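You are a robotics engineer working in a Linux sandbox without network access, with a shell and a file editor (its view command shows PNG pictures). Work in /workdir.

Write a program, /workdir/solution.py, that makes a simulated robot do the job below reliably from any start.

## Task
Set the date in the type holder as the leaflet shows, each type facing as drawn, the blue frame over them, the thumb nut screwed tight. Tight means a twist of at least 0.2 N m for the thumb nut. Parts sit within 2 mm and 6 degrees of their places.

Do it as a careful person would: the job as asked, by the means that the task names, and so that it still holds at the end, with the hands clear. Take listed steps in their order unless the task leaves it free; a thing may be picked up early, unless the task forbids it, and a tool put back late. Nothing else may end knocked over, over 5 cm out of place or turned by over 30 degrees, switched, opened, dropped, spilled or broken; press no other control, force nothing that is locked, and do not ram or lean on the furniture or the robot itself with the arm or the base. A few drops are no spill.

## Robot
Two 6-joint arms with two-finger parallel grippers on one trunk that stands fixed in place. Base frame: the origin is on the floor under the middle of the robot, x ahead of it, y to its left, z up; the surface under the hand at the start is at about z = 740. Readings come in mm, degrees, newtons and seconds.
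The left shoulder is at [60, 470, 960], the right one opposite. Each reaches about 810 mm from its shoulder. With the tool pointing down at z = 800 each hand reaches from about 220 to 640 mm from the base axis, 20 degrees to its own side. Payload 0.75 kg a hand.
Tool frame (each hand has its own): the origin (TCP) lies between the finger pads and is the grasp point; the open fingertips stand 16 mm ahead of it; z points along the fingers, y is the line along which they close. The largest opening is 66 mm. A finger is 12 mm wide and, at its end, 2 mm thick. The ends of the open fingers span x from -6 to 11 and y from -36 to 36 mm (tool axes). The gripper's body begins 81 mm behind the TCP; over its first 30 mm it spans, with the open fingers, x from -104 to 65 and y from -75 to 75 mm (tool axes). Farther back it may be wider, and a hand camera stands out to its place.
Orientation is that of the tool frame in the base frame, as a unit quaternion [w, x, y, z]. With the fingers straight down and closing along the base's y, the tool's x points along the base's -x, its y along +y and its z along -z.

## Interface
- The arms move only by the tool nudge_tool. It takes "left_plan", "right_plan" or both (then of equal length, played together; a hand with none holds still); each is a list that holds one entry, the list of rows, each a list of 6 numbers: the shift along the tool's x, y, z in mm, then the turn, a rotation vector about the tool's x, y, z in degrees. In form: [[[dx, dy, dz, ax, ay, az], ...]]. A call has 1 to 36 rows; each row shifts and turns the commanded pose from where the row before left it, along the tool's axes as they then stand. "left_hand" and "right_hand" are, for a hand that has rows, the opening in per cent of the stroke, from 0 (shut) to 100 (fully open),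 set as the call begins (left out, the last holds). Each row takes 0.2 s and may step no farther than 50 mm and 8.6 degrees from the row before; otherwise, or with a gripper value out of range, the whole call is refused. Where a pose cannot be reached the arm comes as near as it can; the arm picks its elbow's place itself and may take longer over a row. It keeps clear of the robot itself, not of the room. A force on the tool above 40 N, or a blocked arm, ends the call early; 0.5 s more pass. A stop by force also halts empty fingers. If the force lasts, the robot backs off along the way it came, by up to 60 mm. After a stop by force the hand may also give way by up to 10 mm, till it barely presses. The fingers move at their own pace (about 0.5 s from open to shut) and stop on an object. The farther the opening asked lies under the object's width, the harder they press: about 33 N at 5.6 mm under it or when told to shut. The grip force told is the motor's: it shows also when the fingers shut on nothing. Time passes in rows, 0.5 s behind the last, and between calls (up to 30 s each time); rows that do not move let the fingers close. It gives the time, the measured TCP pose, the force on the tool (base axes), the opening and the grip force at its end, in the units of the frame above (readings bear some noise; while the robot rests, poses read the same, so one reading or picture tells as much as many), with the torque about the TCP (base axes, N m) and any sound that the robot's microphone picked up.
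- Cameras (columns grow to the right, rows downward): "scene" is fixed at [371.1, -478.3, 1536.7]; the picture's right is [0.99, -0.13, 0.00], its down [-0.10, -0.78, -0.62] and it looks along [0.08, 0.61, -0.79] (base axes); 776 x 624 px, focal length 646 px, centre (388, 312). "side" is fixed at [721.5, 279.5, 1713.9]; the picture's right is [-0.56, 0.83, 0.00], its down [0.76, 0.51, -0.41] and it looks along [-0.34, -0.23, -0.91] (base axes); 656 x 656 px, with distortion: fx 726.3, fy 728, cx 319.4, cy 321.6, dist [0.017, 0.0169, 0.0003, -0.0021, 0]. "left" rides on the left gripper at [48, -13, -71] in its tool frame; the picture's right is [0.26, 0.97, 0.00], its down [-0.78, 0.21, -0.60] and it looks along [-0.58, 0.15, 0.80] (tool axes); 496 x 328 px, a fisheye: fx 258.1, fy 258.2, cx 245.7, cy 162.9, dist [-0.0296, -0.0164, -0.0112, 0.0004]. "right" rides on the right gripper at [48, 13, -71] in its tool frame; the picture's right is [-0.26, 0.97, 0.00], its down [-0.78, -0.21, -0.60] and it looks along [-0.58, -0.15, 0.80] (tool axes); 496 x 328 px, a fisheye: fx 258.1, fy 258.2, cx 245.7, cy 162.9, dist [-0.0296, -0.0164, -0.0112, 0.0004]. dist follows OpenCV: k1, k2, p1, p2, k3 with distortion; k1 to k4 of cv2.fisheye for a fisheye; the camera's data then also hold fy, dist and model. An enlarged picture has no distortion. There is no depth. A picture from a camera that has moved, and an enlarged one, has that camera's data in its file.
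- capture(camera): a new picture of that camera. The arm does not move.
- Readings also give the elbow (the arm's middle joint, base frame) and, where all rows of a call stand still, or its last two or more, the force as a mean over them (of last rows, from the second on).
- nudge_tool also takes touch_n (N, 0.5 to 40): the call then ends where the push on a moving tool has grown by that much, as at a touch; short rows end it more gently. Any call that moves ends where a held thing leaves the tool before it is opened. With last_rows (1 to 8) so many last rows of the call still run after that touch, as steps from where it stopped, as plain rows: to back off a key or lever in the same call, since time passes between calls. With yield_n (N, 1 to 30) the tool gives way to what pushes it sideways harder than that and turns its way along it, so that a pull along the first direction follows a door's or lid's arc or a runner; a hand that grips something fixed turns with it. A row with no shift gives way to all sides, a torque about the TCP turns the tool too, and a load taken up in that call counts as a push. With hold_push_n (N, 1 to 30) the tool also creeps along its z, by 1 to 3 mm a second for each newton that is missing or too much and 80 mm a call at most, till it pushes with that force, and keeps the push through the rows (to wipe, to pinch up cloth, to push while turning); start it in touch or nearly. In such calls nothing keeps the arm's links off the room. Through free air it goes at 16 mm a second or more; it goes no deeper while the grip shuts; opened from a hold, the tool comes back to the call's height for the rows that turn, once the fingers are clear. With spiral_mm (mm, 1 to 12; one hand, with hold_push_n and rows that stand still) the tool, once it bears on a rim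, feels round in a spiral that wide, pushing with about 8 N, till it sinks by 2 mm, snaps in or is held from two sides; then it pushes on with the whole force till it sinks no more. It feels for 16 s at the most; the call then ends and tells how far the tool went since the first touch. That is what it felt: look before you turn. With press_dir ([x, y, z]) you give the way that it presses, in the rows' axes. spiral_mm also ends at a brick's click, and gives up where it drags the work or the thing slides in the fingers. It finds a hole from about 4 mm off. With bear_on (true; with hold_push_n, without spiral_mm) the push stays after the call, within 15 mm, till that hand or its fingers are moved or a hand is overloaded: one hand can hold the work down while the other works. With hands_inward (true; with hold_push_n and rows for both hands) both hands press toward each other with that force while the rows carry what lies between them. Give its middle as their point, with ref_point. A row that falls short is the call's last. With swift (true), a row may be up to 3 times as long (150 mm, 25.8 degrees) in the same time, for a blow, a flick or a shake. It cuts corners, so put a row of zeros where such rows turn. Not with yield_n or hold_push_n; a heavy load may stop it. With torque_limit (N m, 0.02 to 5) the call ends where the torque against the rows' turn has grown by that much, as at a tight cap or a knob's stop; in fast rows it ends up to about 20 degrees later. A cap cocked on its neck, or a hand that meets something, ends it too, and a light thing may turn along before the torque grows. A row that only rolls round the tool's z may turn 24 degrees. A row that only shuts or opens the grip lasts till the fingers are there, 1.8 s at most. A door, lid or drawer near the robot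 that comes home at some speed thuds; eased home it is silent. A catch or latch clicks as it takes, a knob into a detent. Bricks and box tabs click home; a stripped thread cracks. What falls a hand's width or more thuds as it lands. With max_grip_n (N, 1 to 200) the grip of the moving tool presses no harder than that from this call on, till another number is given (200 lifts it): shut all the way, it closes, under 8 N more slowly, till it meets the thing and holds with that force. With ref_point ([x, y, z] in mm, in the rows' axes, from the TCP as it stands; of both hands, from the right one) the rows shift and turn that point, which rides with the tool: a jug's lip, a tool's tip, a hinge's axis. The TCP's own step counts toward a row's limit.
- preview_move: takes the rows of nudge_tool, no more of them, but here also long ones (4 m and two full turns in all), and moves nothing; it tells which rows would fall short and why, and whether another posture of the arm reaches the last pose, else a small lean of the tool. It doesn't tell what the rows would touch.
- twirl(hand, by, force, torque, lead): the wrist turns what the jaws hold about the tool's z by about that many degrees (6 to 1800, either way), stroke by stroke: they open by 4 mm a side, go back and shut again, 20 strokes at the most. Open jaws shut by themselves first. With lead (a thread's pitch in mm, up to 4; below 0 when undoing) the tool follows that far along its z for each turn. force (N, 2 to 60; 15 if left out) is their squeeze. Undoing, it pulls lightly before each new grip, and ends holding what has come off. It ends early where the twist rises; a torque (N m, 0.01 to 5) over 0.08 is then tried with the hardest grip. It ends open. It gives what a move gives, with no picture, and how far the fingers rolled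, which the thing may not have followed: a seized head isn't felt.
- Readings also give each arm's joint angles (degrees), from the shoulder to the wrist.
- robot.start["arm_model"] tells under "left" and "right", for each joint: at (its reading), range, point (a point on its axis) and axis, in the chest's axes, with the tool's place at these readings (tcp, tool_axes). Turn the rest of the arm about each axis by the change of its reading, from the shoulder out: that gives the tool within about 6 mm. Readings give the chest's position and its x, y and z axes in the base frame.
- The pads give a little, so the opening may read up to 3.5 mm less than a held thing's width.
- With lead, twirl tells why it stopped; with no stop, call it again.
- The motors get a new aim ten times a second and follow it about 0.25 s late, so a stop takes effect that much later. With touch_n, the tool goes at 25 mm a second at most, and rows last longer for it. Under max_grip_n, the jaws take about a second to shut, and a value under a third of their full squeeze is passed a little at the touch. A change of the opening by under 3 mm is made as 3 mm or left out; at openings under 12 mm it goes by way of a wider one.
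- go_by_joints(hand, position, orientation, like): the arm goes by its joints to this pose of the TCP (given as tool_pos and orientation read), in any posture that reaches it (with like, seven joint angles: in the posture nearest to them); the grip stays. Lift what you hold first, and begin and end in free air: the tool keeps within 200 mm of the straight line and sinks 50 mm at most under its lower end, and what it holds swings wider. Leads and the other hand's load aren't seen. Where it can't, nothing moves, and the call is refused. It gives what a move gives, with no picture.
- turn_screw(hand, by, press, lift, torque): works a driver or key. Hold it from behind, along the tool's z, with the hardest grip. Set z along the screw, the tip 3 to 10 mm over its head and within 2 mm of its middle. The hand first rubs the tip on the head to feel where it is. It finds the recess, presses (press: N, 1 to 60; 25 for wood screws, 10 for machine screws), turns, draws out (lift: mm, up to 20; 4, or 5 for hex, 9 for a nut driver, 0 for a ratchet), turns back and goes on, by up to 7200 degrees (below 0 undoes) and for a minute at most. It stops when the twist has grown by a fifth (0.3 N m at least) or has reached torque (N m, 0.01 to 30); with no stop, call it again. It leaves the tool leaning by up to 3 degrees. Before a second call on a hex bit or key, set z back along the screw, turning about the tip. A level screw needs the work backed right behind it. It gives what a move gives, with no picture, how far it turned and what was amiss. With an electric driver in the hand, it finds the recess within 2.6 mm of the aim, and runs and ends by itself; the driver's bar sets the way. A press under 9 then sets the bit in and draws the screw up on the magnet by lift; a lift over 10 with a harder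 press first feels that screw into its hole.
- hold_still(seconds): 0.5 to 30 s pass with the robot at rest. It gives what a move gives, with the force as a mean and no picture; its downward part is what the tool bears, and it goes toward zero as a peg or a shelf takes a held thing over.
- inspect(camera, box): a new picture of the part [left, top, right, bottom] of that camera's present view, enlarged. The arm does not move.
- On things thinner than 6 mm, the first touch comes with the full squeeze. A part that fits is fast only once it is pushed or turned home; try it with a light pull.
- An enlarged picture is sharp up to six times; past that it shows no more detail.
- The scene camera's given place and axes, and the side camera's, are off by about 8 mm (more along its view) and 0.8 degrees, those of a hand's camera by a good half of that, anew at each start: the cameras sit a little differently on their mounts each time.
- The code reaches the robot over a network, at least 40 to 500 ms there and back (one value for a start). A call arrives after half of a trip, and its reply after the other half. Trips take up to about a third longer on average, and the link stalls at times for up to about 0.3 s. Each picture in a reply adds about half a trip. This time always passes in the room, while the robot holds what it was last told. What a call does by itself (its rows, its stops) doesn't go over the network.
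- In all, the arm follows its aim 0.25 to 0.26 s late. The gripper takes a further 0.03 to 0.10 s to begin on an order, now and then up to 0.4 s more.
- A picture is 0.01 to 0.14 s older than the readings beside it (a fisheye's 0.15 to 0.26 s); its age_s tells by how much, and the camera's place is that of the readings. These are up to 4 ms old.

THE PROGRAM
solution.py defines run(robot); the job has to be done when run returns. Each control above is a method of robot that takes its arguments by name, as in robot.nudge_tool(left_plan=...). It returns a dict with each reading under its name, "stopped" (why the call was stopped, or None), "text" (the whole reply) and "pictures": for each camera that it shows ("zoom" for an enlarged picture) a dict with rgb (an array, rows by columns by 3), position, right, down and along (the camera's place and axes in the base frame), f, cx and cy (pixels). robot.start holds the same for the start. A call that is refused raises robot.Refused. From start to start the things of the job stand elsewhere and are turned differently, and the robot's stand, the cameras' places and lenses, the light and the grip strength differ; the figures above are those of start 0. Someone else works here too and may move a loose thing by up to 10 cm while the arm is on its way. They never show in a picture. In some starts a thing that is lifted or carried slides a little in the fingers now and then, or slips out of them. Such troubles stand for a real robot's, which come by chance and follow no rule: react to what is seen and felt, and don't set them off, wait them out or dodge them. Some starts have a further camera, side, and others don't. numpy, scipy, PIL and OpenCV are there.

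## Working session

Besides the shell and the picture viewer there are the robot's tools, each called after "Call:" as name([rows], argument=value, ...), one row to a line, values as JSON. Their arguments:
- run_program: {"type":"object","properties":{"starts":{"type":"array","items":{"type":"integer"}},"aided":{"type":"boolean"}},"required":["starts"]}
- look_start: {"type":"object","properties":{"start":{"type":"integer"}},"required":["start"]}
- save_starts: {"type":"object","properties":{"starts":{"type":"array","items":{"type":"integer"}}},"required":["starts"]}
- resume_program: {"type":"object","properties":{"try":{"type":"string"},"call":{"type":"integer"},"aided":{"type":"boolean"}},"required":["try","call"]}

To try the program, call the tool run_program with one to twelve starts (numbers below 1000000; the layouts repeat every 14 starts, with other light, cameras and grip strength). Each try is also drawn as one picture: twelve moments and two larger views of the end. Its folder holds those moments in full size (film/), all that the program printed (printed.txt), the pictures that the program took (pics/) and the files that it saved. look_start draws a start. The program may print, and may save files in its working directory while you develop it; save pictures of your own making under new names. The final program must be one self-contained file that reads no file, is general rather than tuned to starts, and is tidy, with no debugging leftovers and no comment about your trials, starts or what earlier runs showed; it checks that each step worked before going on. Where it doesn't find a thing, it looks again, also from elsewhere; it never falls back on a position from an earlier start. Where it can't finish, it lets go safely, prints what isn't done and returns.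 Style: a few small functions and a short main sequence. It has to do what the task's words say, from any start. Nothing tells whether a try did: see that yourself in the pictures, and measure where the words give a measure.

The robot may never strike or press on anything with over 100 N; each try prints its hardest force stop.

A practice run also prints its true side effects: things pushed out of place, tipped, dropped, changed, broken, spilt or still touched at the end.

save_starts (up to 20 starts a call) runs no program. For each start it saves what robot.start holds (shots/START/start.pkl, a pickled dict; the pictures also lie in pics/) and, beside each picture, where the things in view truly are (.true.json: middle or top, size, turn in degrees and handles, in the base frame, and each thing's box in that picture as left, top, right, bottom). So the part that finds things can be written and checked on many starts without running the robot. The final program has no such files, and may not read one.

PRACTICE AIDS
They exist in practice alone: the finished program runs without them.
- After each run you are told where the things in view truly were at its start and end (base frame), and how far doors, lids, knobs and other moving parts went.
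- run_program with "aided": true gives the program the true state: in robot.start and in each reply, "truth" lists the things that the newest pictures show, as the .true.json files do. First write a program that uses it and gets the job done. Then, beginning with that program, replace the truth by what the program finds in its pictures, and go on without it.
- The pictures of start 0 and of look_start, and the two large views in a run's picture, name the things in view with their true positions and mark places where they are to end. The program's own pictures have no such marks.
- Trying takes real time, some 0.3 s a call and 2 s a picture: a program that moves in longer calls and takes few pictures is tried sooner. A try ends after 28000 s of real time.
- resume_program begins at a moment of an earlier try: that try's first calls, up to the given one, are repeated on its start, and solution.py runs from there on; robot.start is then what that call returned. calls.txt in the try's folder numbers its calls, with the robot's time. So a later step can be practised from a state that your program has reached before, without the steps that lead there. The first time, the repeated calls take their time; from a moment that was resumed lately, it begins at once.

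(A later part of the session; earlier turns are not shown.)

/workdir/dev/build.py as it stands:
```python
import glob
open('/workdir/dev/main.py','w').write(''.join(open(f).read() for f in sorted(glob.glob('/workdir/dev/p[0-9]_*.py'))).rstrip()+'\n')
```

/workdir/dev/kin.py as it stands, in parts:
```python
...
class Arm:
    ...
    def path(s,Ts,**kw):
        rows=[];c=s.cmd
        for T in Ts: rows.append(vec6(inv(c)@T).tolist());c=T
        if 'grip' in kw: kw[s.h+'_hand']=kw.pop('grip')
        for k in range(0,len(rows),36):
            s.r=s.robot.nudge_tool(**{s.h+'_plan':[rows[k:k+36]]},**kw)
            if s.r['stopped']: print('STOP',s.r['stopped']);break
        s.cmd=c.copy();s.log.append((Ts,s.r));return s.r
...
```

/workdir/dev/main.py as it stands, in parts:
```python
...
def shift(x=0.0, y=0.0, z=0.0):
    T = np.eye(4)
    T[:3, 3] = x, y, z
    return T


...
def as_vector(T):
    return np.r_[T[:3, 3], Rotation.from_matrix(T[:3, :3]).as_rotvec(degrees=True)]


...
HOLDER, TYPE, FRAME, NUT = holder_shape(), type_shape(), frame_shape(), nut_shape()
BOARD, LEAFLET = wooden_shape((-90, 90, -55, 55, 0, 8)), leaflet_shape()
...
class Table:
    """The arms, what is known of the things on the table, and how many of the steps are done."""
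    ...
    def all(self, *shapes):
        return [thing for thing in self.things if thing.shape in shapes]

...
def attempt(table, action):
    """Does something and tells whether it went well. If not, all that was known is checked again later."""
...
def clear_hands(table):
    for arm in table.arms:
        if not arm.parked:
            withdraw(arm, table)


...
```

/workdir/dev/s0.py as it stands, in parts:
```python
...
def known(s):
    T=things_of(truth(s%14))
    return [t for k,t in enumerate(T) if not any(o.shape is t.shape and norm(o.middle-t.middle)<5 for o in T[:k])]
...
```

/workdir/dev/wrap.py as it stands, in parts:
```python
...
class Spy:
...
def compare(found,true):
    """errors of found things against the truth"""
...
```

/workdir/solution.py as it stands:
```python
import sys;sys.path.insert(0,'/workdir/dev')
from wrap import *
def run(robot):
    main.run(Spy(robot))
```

```bash
cd /workdir; cat > dev/percept.py <<'E'
import sys,os;sys.path.insert(0,'/workdir/dev')
from s0 import *
import wrap
def run(robot):
    s=int(os.getcwd().split('start')[-1]);spy=Spy(robot);table=Table(spy)
    clear_hands(table);ok=attempt(table,look_over)
    true=known(s);h=table.holder;H=[t for t in true if t.shape is HOLDER][0]
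    off=h.middle-H.middle if h else 0
    for t in true: t.pose=shift(*off*[1,1,0])@t.pose
    print('RES',s%14,ok,spy.n,[a.calibrated for a in table.arms],off,compare(table.things,true),'leaflet' if table.all(LEAFLET) else 'NOLEAF',[as_vector(a.twist)[3:] for a in table.arms])
E
cp dev/percept.py solution.py; head -20 dev/t5.py
```

```text
import os;os.chdir('/tmp')
from wrap import *
import json,glob
def truth(s):
    d={}
    for f in glob.glob(f'/workdir/shots/{s}/pics/*.true.json')+glob.glob(f'/workdir/shots/{s+14}/pics/*.true.json'):
        for t in json.load(open(f))['things']: d[t['name'],tuple(t['centre'])]=t
    return list(d.values())
if __name__=='__main__':
  for s in range(14):
    tr=truth(s);things=things_of(tr);out=[]
    for t in things:
        if t.shape in(TYPE,NUT,FRAME) and t.glyph not in('3','5'):
            others=[o for o in things if o is not t]
            w=takes(t,others);d=min(norm((t.middle-S)[:2]) for S in SHOULDER.values())
            tools=t.pose@np.array([g.tool for g in GRASPS[t.shape]])
            ns=sum((strain(sd,tools)<np.inf).sum() for sd in SHOULDER)
            if d>585 or not w: out.append(f"{t.glyph or fmt(t.shape)}:{d:.0f} {len(w)}/{ns} {w[0].price if w else -1:.0f}")
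    print(s,len(things),' | '.join(out))
```

Call:
run_program(starts=[100,101,102,103,104,105,106,107,108,109,110,111], aided=true)

```text
start 100: the program crashed; ended at 0 s after 0 calls; force stops 0; side effects: none; picture: runs/039_start100/film.png
truly, at the start (base frame, mm): type holder middle [425.0, 73.0, 761.0], turned 32.0 degrees; figure one type middle [602.0, 17.0, 755.0], turned -12.0 degrees; letter kay type middle [410.0, -174.0, 755.0], turned -169.0 degrees; figure two type middle [674.0, -309.0, 755.0], turned 83.0 degrees; figure seven type middle [515.0, -122.0, 755.0], turned 102.0 degrees; figure two type middle [318.0, -144.0, 755.0], turned -2.0 degrees; blue clamp frame middle [605.0, 285.0, 758.0], turned -91.0 degrees; thumb nut middle [467.0, 247.0, 746.0], turned -150.0 degrees; figure five type middle [476.0, -176.0, 763.0], turned -90.0 degrees; type board middle [505.0, -245.0, 744.0], turned -90.0 degrees; figure three type middle [534.0, -245.0, 763.0], turned -90.0 degrees
truly, at the end (base frame, mm): type holder middle [425.0, 73.0, 761.0], turned 32.0 degrees; figure one type middle [602.0, 17.0, 755.0], turned -12.0 degrees; letter kay type middle [410.0, -174.0, 755.0], turned -169.0 degrees; figure two type middle [674.0, -309.0, 755.0], turned 83.0 degrees; figure seven type middle [515.0, -122.0, 755.0], turned 102.0 degrees; figure two type middle [318.0, -144.0, 755.0], turned -2.0 degrees; blue clamp frame middle [605.0, 285.0, 758.0], turned -91.0 degrees; thumb nut middle [467.0, 247.0, 746.0], turned -150.0 degrees; figure five type middle [476.0, -176.0, 763.0], turned -90.0 degrees; type board middle [505.0, -245.0, 744.0], turned -90.0 degrees; figure three type middle [534.0, -245.0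, 763.0], turned -90.0 degrees
Traceback (most recent call last):
FileNotFoundError: [Errno 2] No such file or directory: '.link/up'

start 101: the program crashed; ended at 0 s after 0 calls; force stops 0; side effects: none; picture: runs/039_start101/film.png
truly, at the start (base frame, mm): type holder middle [338.0, 169.0, 761.0], turned 61.0 degrees; figure one type middle [621.0, -396.0, 755.0], turned -112.0 degrees; letter kay type middle [419.0, -416.0, 755.0], turned -76.0 degrees; figure two type middle [392.0, -262.0, 755.0], turned -138.0 degrees; figure seven type middle [554.0, -157.0, 755.0], turned -73.0 degrees; figure two type middle [455.0, -370.0, 763.0], turned -28.0 degrees; blue clamp frame middle [576.0, 237.0, 758.0], turned -100.0 degrees; thumb nut middle [508.0, -12.0, 746.0], turned 127.0 degrees; figure five type middle [456.0, -220.0, 763.0], turned -84.0 degrees; figure three type middle [521.0, -282.0, 763.0], turned -84.0 degrees; type board middle [493.0, -285.0, 744.0], turned -84.0 degrees; frame rest middle [576.0, 237.0, 748.0], turned -100.0 degrees; blue dosing cup middle [515.0, 470.0, 758.0], turned -90.0 degrees; date type leaflet middle [755.0, -129.0, 873.0], turned -94.0 degrees; blue dosing cup middle [440.0, 515.0, 758.0], turned -90.0 degrees; steel hopper middle [625.0, 450.0, 786.0], turned -90.0 degrees
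truly, at the end (base frame, mm): type holder middle [338.0, 169.0, 761.0], turned 61.0 degrees; figure one type middle [621.0, -396.0, 755.0], turned -112.0 degrees; letter kay type middle [419.0, -416.0, 755.0], turned -76.0 degrees; figure two type middle [392.0, -262.0, 755.0], turned -138.0 degrees; figure seven type middle [554.0, -157.0, 755.0], turned -73.0 degrees; figure two type middle [455.0, -370.0, 763.0], turned -28.0 degrees; blue clamp frame middle [576.0, 237.0, 758.0], turned -100.0 degrees; thumb nut middle [508.0, -12.0, 746.0], turned 127.0 degrees; figure five type middle [456.0, -220.0, 763.0], turned -84.0 degrees; figure three type middle [521.0, -282.0, 763.0], turned -84.0 degrees; type board middle [493.0, -285.0, 744.0], turned -84.0 degrees; frame rest middle [576.0, 237.0, 748.0], turned -100.0 degrees; blue dosing cup middle [515.0, 470.0, 758.0], turned -90.0 degrees; date type leaflet middle [755.0, -129.0, 873.0], turned -94.0 degrees; blue dosing cup middle [440.0, 515.0, 758.0], turned -90.0 degrees; steel hopper middle [625.0, 450.0, 786.0], turned -90.0 degrees
Traceback (most recent call last):
FileNotFoundError: [Errno 2] No such file or directory: '.link/up'

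start 102: the program crashed; ended at 0 s after 0 calls; force stops 0; side effects: none; picture: runs/039_start102/film.png
truly, at the start (base frame, mm): type holder middle [314.0, 30.0, 761.0], turned -70.0 degrees; figure one type middle [392.0, -282.0, 755.0], turned -47.0 degrees; letter kay type middle [315.0, -251.0, 755.0], turned 9.0 degrees; figure two type middle [476.0, -405.0, 755.0], turned -103.0 degrees; figure seven type middle [553.0, 25.0, 755.0], turned 87.0 degrees; figure two type middle [417.0, -102.0, 755.0], turned -111.0 degrees; blue clamp frame middle [482.0, 244.0, 758.0], turned -59.0 degrees; thumb nut middle [604.0, 89.0, 746.0], turned 114.0 degrees; frame rest middle [482.0, 244.0, 748.0], turned -59.0 degrees; figure five type middle [476.0, -176.0, 763.0], turned -90.0 degrees; type board middle [505.0, -245.0, 744.0], turned -90.0 degrees; figure three type middle [534.0, -245.0, 763.0], turned -90.0 degrees; blue dosing cup middle [515.0, 520.0, 758.0], turned -90.0 degrees
truly, at the end (base frame, mm): type holder middle [314.0, 30.0, 761.0], turned -70.0 degrees; figure one type middle [392.0, -282.0, 755.0], turned -47.0 degrees; letter kay type middle [315.0, -251.0, 755.0], turned 9.0 degrees; figure two type middle [476.0, -405.0, 755.0], turned -103.0 degrees; figure seven type middle [553.0, 25.0, 755.0], turned 87.0 degrees; figure two type middle [417.0, -102.0, 755.0], turned -111.0 degrees; blue clamp frame middle [482.0, 244.0, 758.0], turned -59.0 degrees; thumb nut middle [604.0, 89.0, 746.0], turned 114.0 degrees; frame rest middle [482.0, 244.0, 748.0], turned -59.0 degrees; figure five type middle [476.0, -176.0, 763.0], turned -90.0 degrees; type board middle [505.0, -245.0, 744.0], turned -90.0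 degrees; figure three type middle [534.0, -245.0, 763.0], turned -90.0 degrees; blue dosing cup middle [515.0, 520.0, 758.0], turned -90.0 degrees
Traceback (most recent call last):
FileNotFoundError: [Errno 2] No such file or directory: '.link/up'

start 103: the program crashed; ended at 0 s after 0 calls; force stops 0; side effects: none; picture: runs/039_start103/film.png
truly, at the start (base frame, mm): type holder middle [485.0, 165.0, 761.0], turned -89.0 degrees; figure one type middle [610.0, 65.0, 755.0], turned 35.0 degrees; letter kay type middle [458.0, -165.0, 755.0], turned -150.0 degrees; figure two type middle [345.0, -30.0, 755.0], turned -138.0 degrees; figure seven type middle [562.0, 134.0, 755.0], turned 158.0 degrees; figure two type middle [647.0, -184.0, 755.0], turned 3.0 degrees; blue clamp frame middle [582.0, 358.0, 758.0], turned -104.0 degrees; thumb nut middle [382.0, 151.0, 746.0], turned 63.0 degrees; figure five type middle [526.0, -76.0, 763.0], turned -90.0 degrees; type board middle [555.0, -145.0, 744.0], turned -90.0 degrees; figure three type middle [584.0, -145.0, 763.0], turned -90.0 degrees; frame rest middle [582.0, 358.0, 748.0], turned -104.0 degrees
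truly, at the end (base frame, mm): type holder middle [485.0, 165.0, 761.0], turned -89.0 degrees; figure one type middle [610.0, 65.0, 755.0], turned 35.0 degrees; letter kay type middle [458.0, -165.0, 755.0], turned -150.0 degrees; figure two type middle [345.0, -30.0, 755.0], turned -138.0 degrees; figure seven type middle [562.0, 134.0, 755.0], turned 158.0 degrees; figure two type middle [647.0, -184.0, 755.0], turned 3.0 degrees; blue clamp frame middle [582.0, 358.0, 758.0], turned -104.0 degrees; thumb nut middle [382.0, 151.0, 746.0], turned 63.0 degrees; figure five type middle [526.0, -76.0, 763.0], turned -90.0 degrees; type board middle [555.0, -145.0, 744.0], turned -90.0 degrees; figure three type middle [584.0, -145.0, 763.0], turned -90.0 degrees; frame rest middle [582.0, 358.0, 748.0], turned -104.0 degrees
Traceback (most recent call last):
FileNotFoundError: [Errno 2] No such file or directory: '.link/up'

start 104: the program crashed; ended at 0 s after 0 calls; force stops 0; side effects: none; picture: runs/039_start104/film.png
truly, at the start (base frame, mm): type holder middle [417.0, 153.0, 761.0], turned -178.0 degrees; figure one type middle [438.0, 33.0, 755.0], turned -66.0 degrees; letter kay type middle [297.0, -36.0, 755.0], turned -87.0 degrees; figure two type middle [616.0, -165.0, 755.0], turned -132.0 degrees; figure seven type middle [336.0, -131.0, 755.0], turned -86.0 degrees; figure two type middle [553.0, 19.0, 755.0], turned 106.0 degrees; blue clamp frame middle [440.0, 383.0, 758.0], turned -96.0 degrees; thumb nut middle [512.0, 89.0, 746.0], turned 104.0 degrees; figure five type middle [476.0, -126.0, 763.0], turned -90.0 degrees; type board middle [505.0, -195.0, 744.0], turned -90.0 degrees; figure three type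 middle [534.0, -195.0, 763.0], turned -90.0 degrees; frame rest middle [440.0, 383.0, 748.0], turned -96.0 degrees
truly, at the end (base frame, mm): type holder middle [417.0, 153.0, 761.0], turned -178.0 degrees; figure one type middle [438.0, 33.0, 755.0], turned -66.0 degrees; letter kay type middle [297.0, -36.0, 755.0], turned -87.0 degrees; figure two type middle [616.0, -165.0, 755.0], turned -132.0 degrees; figure seven type middle [336.0, -131.0, 755.0], turned -86.0 degrees; figure two type middle [553.0, 19.0, 755.0], turned 106.0 degrees; blue clamp frame middle [440.0, 383.0, 758.0], turned -96.0 degrees; thumb nut middle [512.0, 89.0, 746.0], turned 104.0 degrees; figure five type middle [476.0, -126.0, 763.0], turned -90.0 degrees; type board middle [505.0, -195.0, 744.0], turned -90.0 degrees; figure three type middle [534.0, -195.0, 763.0], turned -90.0 degrees; frame rest middle [440.0, 383.0, 748.0], turned -96.0 degrees
Traceback (most recent call last):
FileNotFoundError: [Errno 2] No such file or directory: '.link/up'

start 105: the program crashed; ended at 0 s after 0 calls; force stops 0; side effects: none; picture: runs/039_start105/film.png
truly, at the start (base frame, mm): type holder middle [437.0, -65.0, 761.0], turned 173.0 degrees; figure one type middle [616.0, -64.0, 755.0], turned -126.0 degrees; letter kay type middle [720.0, -342.0, 755.0], turned -102.0 degrees; figure two type middle [418.0, -210.0, 755.0], turned 50.0 degrees; figure seven type middle [542.0, 9.0, 755.0], turned -83.0 degrees; figure two type middle [336.0, -244.0, 755.0], turned 110.0 degrees; blue clamp frame middle [567.0, 224.0, 758.0], turned -115.0 degrees; thumb nut middle [335.0, 135.0, 746.0], turned -64.0 degrees; figure five type middle [526.0,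 -226.0, 763.0], turned -90.0 degrees; frame rest middle [567.0, 224.0, 748.0], turned -115.0 degrees; type board middle [555.0, -295.0, 744.0], turned -90.0 degrees; figure three type middle [584.0, -295.0, 763.0], turned -90.0 degrees
truly, at the end (base frame, mm): type holder middle [437.0, -65.0, 761.0], turned 173.0 degrees; figure one type middle [616.0, -64.0, 755.0], turned -126.0 degrees; letter kay type middle [720.0, -342.0, 755.0], turned -102.0 degrees; figure two type middle [418.0, -210.0, 755.0], turned 50.0 degrees; figure seven type middle [542.0, 9.0, 755.0], turned -83.0 degrees; figure two type middle [336.0, -244.0, 755.0], turned 110.0 degrees; blue clamp frame middle [567.0, 224.0, 758.0], turned -115.0 degrees; thumb nut middle [335.0, 135.0, 746.0], turned -64.0 degrees; figure five type middle [526.0, -226.0, 763.0], turned -90.0 degrees; frame rest middle [567.0, 224.0, 748.0], turned -115.0 degrees; type board middle [555.0, -295.0, 744.0], turned -90.0 degrees; figure three type middle [584.0, -295.0, 763.0], turned -90.0 degrees
Traceback (most recent call last):
FileNotFoundError: [Errno 2] No such file or directory: '.link/up'

start 106: the program crashed; ended at 0 s after 0 calls; force stops 0; side effects: none; picture: runs/039_start106/film.png
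truly, at the start (base frame, mm): type holder middle [396.0, 106.0, 761.0], turned 49.0 degrees; figure one type middle [381.0, -76.0, 755.0], turned -99.0 degrees; letter kay type middle [594.0, -41.0, 755.0], turned 102.0 degrees; figure two type middle [306.0, -313.0, 755.0], turned 60.0 degrees; figure seven type middle [626.0, -163.0, 755.0], turned 73.0 degrees; figure two type middle [332.0, -100.0, 755.0], turned 51.0 degrees; blue clamp frame middle [504.0, 365.0, 758.0], turned -79.0 degrees; thumb nut middle [598.0, 171.0, 746.0], turned -5.0 degrees; figure five type middle [476.0, -176.0, 763.0], turned -90.0 degrees; type board middle [505.0, -245.0, 744.0], turned -90.0 degrees; figure three type middle [534.0, -245.0, 763.0], turned -90.0 degrees; frame rest middle [504.0, 365.0, 748.0], turned -79.0 degrees
truly, at the end (base frame, mm): type holder middle [396.0, 106.0, 761.0], turned 49.0 degrees; figure one type middle [381.0, -76.0, 755.0], turned -99.0 degrees; letter kay type middle [594.0, -41.0, 755.0], turned 102.0 degrees; figure two type middle [306.0, -313.0, 755.0], turned 60.0 degrees; figure seven type middle [626.0, -163.0, 755.0], turned 73.0 degrees; figure two type middle [332.0, -100.0, 755.0], turned 51.0 degrees; blue clamp frame middle [504.0, 365.0, 758.0], turned -79.0 degrees; thumb nut middle [598.0, 171.0, 746.0], turned -5.0 degrees; figure five type middle [476.0, -176.0, 763.0], turned -90.0 degrees; type board middle [505.0, -245.0, 744.0], turned -90.0 degrees; figure three type middle [534.0, -245.0, 763.0], turned -90.0 degrees; frame rest middle [504.0, 365.0, 748.0], turned -79.0 degrees
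Traceback (most recent call last):
FileNotFoundError: [Errno 2] No such file or directory: '.link/up'

start 107: the program crashed; ended at 0 s after 0 calls; force stops 0; side effects: none; picture: runs/039_start107/film.png
truly, at the start (base frame, mm): type holder middle [364.0, 33.0, 761.0], turned -38.0 degrees; figure one type middle [378.0, -284.0, 755.0], turned -28.0 degrees; letter kay type middle [380.0, -160.0, 755.0], turned 104.0 degrees; figure two type middle [556.0, -165.0, 748.0], turned 50.0 degrees; figure seven type middle [690.0, -238.0, 755.0], turned 144.0 degrees; figure two type middle [575.0, -102.0, 755.0], turned 98.0 degrees; blue clamp frame middle [476.0, 260.0, 758.0], turned -62.0 degrees; thumb nut middle [566.0, 74.0, 746.0], turned 131.0 degrees; figure five type middle [488.0, -207.0, 763.0], turned -91.0 degrees; frame rest middle [476.0, 260.0, 748.0], turned -62.0 degrees; type board middle [516.0, -276.0, 744.0], turned -91.0 degrees; figure three type middle [545.0, -276.0, 763.0], turned -91.0 degrees; date type leaflet middle [746.0, 21.0, 873.0], turned -86.0 degrees
truly, at the end (base frame, mm): type holder middle [364.0, 33.0, 761.0], turned -38.0 degrees; figure one type middle [378.0, -284.0, 755.0], turned -28.0 degrees; letter kay type middle [380.0, -160.0, 755.0], turned 104.0 degrees; figure two type middle [556.0, -165.0, 748.0], turned 50.0 degrees; figure seven type middle [690.0, -238.0, 755.0], turned 144.0 degrees; figure two type middle [575.0, -102.0, 755.0], turned 98.0 degrees; blue clamp frame middle [476.0, 260.0, 758.0], turned -62.0 degrees; thumb nut middle [566.0, 74.0, 746.0], turned 131.0 degrees; figure five type middle [488.0, -207.0, 763.0], turned -91.0 degrees; frame rest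 middle [476.0, 260.0, 748.0], turned -62.0 degrees; type board middle [516.0, -276.0, 744.0], turned -91.0 degrees; figure three type middle [545.0, -276.0, 763.0], turned -91.0 degrees; date type leaflet middle [746.0, 21.0, 873.0], turned -86.0 degrees
Traceback (most recent call last):
FileNotFoundError: [Errno 2] No such file or directory: '.link/up'

start 108: the program crashed; ended at 0 s after 0 calls; force stops 0; side effects: none; picture: runs/039_start108/film.png
truly, at the start (base frame, mm): type holder middle [418.0, 161.0, 761.0], turned -179.0 degrees; figure one type middle [410.0, -216.0, 755.0], turned -26.0 degrees; letter kay type middle [611.0, -264.0, 755.0], turned 32.0 degrees; figure two type middle [391.0, 65.0, 755.0], turned 106.0 degrees; figure seven type middle [474.0, -290.0, 755.0], turned -112.0 degrees; figure two type middle [289.0, -66.0, 755.0], turned -143.0 degrees; blue clamp frame middle [536.0, 398.0, 758.0], turned -77.0 degrees; thumb nut middle [440.0, 47.0, 746.0], turned -106.0 degrees; frame rest middle [536.0, 398.0, 748.0], turned -77.0 degrees; figure five type middle [476.0, -76.0, 763.0], turned -90.0 degrees; type board middle [505.0, -145.0, 744.0], turned -90.0 degrees; figure three type middle [534.0, -145.0, 763.0], turned -90.0 degrees; date type leaflet middle [743.0, 38.0, 873.0], turned -72.0 degrees
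truly, at the end (base frame, mm): type holder middle [418.0, 161.0, 761.0], turned -179.0 degrees; figure one type middle [410.0, -216.0, 755.0], turned -26.0 degrees; letter kay type middle [611.0, -264.0, 755.0], turned 32.0 degrees; figure two type middle [391.0, 65.0, 755.0], turned 106.0 degrees; figure seven type middle [474.0, -290.0, 755.0], turned -112.0 degrees; figure two type middle [289.0, -66.0, 755.0], turned -143.0 degrees; blue clamp frame middle [536.0, 398.0, 758.0], turned -77.0 degrees; thumb nut middle [440.0, 47.0, 746.0], turned -106.0 degrees; frame rest middle [536.0, 398.0, 748.0], turned -77.0 degrees; figure five type middle [476.0, -76.0, 763.0], turned -90.0 degrees; type board middle [505.0, -145.0, 744.0], turned -90.0 degrees; figure three type middle [534.0, -145.0, 763.0], turned -90.0 degrees; date type leaflet middle [743.0, 38.0, 873.0], turned -72.0 degrees
Traceback (most recent call last):
FileNotFoundError: [Errno 2] No such file or directory: '.link/up'

start 109: the program crashed; ended at 0 s after 0 calls; force stops 0; side effects: none; picture: runs/039_start109/film.png
truly, at the start (base frame, mm): type holder middle [560.0, 44.0, 761.0], turned -13.0 degrees; figure one type middle [614.0, -46.0, 755.0], turned 31.0 degrees; letter kay type middle [435.0, -98.0, 755.0], turned -99.0 degrees; figure two type middle [473.0, -401.0, 755.0], turned 85.0 degrees; figure seven type middle [415.0, -235.0, 755.0], turned 119.0 degrees; figure two type middle [762.0, -324.0, 755.0], turned 146.0 degrees; blue clamp frame middle [609.0, 291.0, 758.0], turned -108.0 degrees; thumb nut middle [414.0, 241.0, 746.0], turned 116.0 degrees; figure five type middle [576.0, -226.0, 763.0], turned -90.0 degrees; type board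 middle [605.0, -295.0, 744.0], turned -90.0 degrees; figure three type middle [634.0, -295.0, 763.0], turned -90.0 degrees
truly, at the end (base frame, mm): type holder middle [560.0, 44.0, 761.0], turned -13.0 degrees; figure one type middle [614.0, -46.0, 755.0], turned 31.0 degrees; letter kay type middle [435.0, -98.0, 755.0], turned -99.0 degrees; figure two type middle [473.0, -401.0, 755.0], turned 85.0 degrees; figure seven type middle [415.0, -235.0, 755.0], turned 119.0 degrees; figure two type middle [762.0, -324.0, 755.0], turned 146.0 degrees; blue clamp frame middle [609.0, 291.0, 758.0], turned -108.0 degrees; thumb nut middle [414.0, 241.0, 746.0], turned 116.0 degrees; figure five type middle [576.0, -226.0, 763.0], turned -90.0 degrees; type board middle [605.0, -295.0, 744.0], turned -90.0 degrees; figure three type middle [634.0, -295.0, 763.0], turned -90.0 degrees
Traceback (most recent call last):
FileNotFoundError: [Errno 2] No such file or directory: '.link/up'

start 110: the program crashed; ended at 0 s after 0 calls; force stops 0; side effects: none; picture: runs/039_start110/film.png
truly, at the start (base frame, mm): type holder middle [415.0, 31.0, 761.0], turned -158.0 degrees; figure one type middle [493.0, -136.0, 755.0], turned -7.0 degrees; letter kay type middle [396.0, -213.0, 755.0], turned -149.0 degrees; figure two type middle [664.0, -353.0, 755.0], turned 86.0 degrees; figure seven type middle [329.0, -255.0, 755.0], turned -103.0 degrees; figure two type middle [615.0, 28.0, 755.0], turned -117.0 degrees; blue clamp frame middle [611.0, 197.0, 758.0], turned -81.0 degrees; thumb nut middle [480.0, 219.0, 746.0], turned 110.0 degrees; figure five type middle [526.0, -226.0, 763.0], turned -90.0 degrees; type board middle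 [555.0, -295.0, 744.0], turned -90.0 degrees; figure three type middle [584.0, -295.0, 763.0], turned -90.0 degrees; frame rest middle [611.0, 197.0, 748.0], turned -81.0 degrees
truly, at the end (base frame, mm): type holder middle [415.0, 31.0, 761.0], turned -158.0 degrees; figure one type middle [493.0, -136.0, 755.0], turned -7.0 degrees; letter kay type middle [396.0, -213.0, 755.0], turned -149.0 degrees; figure two type middle [664.0, -353.0, 755.0], turned 86.0 degrees; figure seven type middle [329.0, -255.0, 755.0], turned -103.0 degrees; figure two type middle [615.0, 28.0, 755.0], turned -117.0 degrees; blue clamp frame middle [611.0, 197.0, 758.0], turned -81.0 degrees; thumb nut middle [480.0, 219.0, 746.0], turned 110.0 degrees; figure five type middle [526.0, -226.0, 763.0], turned -90.0 degrees; type board middle [555.0, -295.0, 744.0], turned -90.0 degrees; figure three type middle [584.0, -295.0, 763.0], turned -90.0 degrees; frame rest middle [611.0, 197.0, 748.0], turned -81.0 degrees
Traceback (most recent call last):
FileNotFoundError: [Errno 2] No such file or directory: '.link/up'

start 111: the program crashed; ended at 0 s after 0 calls; force stops 0; side effects: none; picture: runs/039_start111/film.png
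truly, at the start (base frame, mm): type holder middle [441.0, -80.0, 761.0], turned 7.0 degrees; figure one type middle [487.0, -427.0, 755.0], turned -7.0 degrees; letter kay type middle [290.0, -452.0, 755.0], turned 126.0 degrees; figure two type middle [378.0, -166.0, 755.0], turned 11.0 degrees; figure seven type middle [620.0, -132.0, 755.0], turned -26.0 degrees; figure two type middle [462.0, -160.0, 755.0], turned -139.0 degrees; blue clamp frame middle [568.0, 164.0, 758.0], turned -118.0 degrees; thumb nut middle [448.0, 263.0, 746.0], turned -135.0 degrees; figure five type middle [476.0, -226.0, 763.0], turned -90.0 degrees; figure three type middle [534.0, -295.0, 763.0], turned -90.0 degrees; frame rest middle [568.0, 164.0, 748.0], turned -118.0 degrees; type board middle [505.0, -295.0, 744.0], turned -90.0 degrees
truly, at the end (base frame, mm): type holder middle [441.0, -80.0, 761.0], turned 7.0 degrees; figure one type middle [487.0, -427.0, 755.0], turned -7.0 degrees; letter kay type middle [290.0, -452.0, 755.0], turned 126.0 degrees; figure two type middle [378.0, -166.0, 755.0], turned 11.0 degrees; figure seven type middle [620.0, -132.0, 755.0], turned -26.0 degrees; figure two type middle [462.0, -160.0, 755.0], turned -139.0 degrees; blue clamp frame middle [568.0, 164.0, 758.0], turned -118.0 degrees; thumb nut middle [448.0, 263.0, 746.0], turned -135.0 degrees; figure five type middle [476.0, -226.0, 763.0], turned -90.0 degrees; figure three type middle [534.0, -295.0, 763.0], turned -90.0 degrees; frame rest middle [568.0, 164.0, 748.0], turned -118.0 degrees; type board middle [505.0, -295.0, 744.0], turned -90.0 degrees
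Traceback (most recent call last):
FileNotFoundError: [Errno 2] No such file or directory: '.link/up'
```

```bash
cd /workdir; sed -i '1s/.*/import sys,os;sys.path.insert(0,"\/workdir\/dev");HERE=os.getcwd();import wrap/' dev/percept.py; sed -i '3s/.*/os.chdir(HERE)/' dev/percept.py; cp dev/percept.py solution.py; head -4 solution.py
```

```text
import sys,os;sys.path.insert(0,"/workdir/dev");HERE=os.getcwd();import wrap
from s0 import *
os.chdir(HERE)
def run(robot):
```

Call:
run_program(starts=[100], aided=true)

```text
start 100: the program ran to its end; ended at 59 s after 32 calls; force stops 0; side effects: none; picture: runs/040_start100/film.png
truly, at the start (base frame, mm): type holder middle [425.0, 73.0, 761.0], turned 32.0 degrees; figure one type middle [602.0, 17.0, 755.0], turned -12.0 degrees; letter kay type middle [410.0, -174.0, 755.0], turned -169.0 degrees; figure two type middle [674.0, -309.0, 755.0], turned 83.0 degrees; figure seven type middle [515.0, -122.0, 755.0], turned 102.0 degrees; figure two type middle [318.0, -144.0, 755.0], turned -2.0 degrees; blue clamp frame middle [605.0, 285.0, 758.0], turned -91.0 degrees; thumb nut middle [467.0, 247.0, 746.0], turned -150.0 degrees; figure five type middle [476.0, -176.0, 763.0], turned -90.0 degrees; type board middle [505.0, -245.0, 744.0], turned -90.0 degrees; figure three type middle [534.0, -245.0, 763.0], turned -90.0 degrees
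truly, at the end (base frame, mm): type holder middle [425.0, 73.0, 761.0], turned 32.0 degrees; figure one type middle [602.0, 17.0, 755.0], turned -12.0 degrees; letter kay type middle [410.0, -174.0, 755.0], turned -169.0 degrees; figure two type middle [674.0, -309.0, 755.0], turned 83.0 degrees; figure seven type middle [515.0, -122.0, 755.0], turned 102.0 degrees; figure two type middle [318.0, -144.0, 755.0], turned -2.0 degrees; blue clamp frame middle [605.0, 285.0, 758.0], turned -91.0 degrees; thumb nut middle [467.0, 247.0, 746.0], turned -150.0 degrees
RES 2 True 32 [True, True] [-4.6  5.   0. ] HOLDER:0/0/1 1:5/0/0 K:5/0/0 2:11/0/0 7:5/0/1 2:3/0/0 FRAME:4/0/0 NUT:3/0/1 5=None:13/-8/180 BOARD:7/0/0 3:13/3/19 EXTRA RESTNone[597.2 287.2 743.8] leaflet [array([-2.5, -0.9, -0.7]), array([ 0.8,  1.8, -2.6])]
```

```bash
cd /workdir; ls; ls dev; ls runs | tail -20; cat dev/final.py; wc -l dev/p[0-9]_*.py
```

```text
__pycache__
dev
mont.py
pics
runs
shots
solution.py
start0
v
__pycache__
build.py
ed.py
exp_full.py
fD.pkl
final.py
fit_finger.py
fit_holder.py
fit_parts.py
fl.py
hv.pkl
hv2.pkl
id0.pkl
id22.pkl
kin.py
lg.sh
main.py
mock.py
p1_geom.py
p2_vision.py
p3_arm.py
p4_survey.py
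p5_plan.py
p6_work.py
p7_main.py
percept.py
py
s0.py
s1.py
s2.py
s3.py
sol_wrap.py
t1.py
t2.py
t3.py
t4.py
t5.py
t6.py
t7.py
tv.pkl
u1.py
u2.py
u3.py
u4.py
util.py
v1.py
vis.py
wrap.py
wrapper_solution.py
037_start65
038_start56
038_start59
038_start60
038_start62
038_start64
038_start66
039_start100
039_start101
039_start102
039_start103
039_start104
039_start105
039_start106
039_start107
039_start108
039_start109
039_start110
039_start111
040_start100
"""writes the self-contained solution: main.py without the notes"""
import re,subprocess
subprocess.run(['python3','/workdir/dev/build.py'])
s=''.join(l for l in open('/workdir/dev/main.py') if not re.match(r'\s*note\(',l))
assert 'note(' not in s
compile(s,'s','exec');open('/workdir/solution.py','w').write(s)
  313 dev/p1_geom.py
  206 dev/p2_vision.py
  256 dev/p3_arm.py
  224 dev/p4_survey.py
  205 dev/p5_plan.py
  268 dev/p6_work.py
  146 dev/p7_main.py
 1618 total
```

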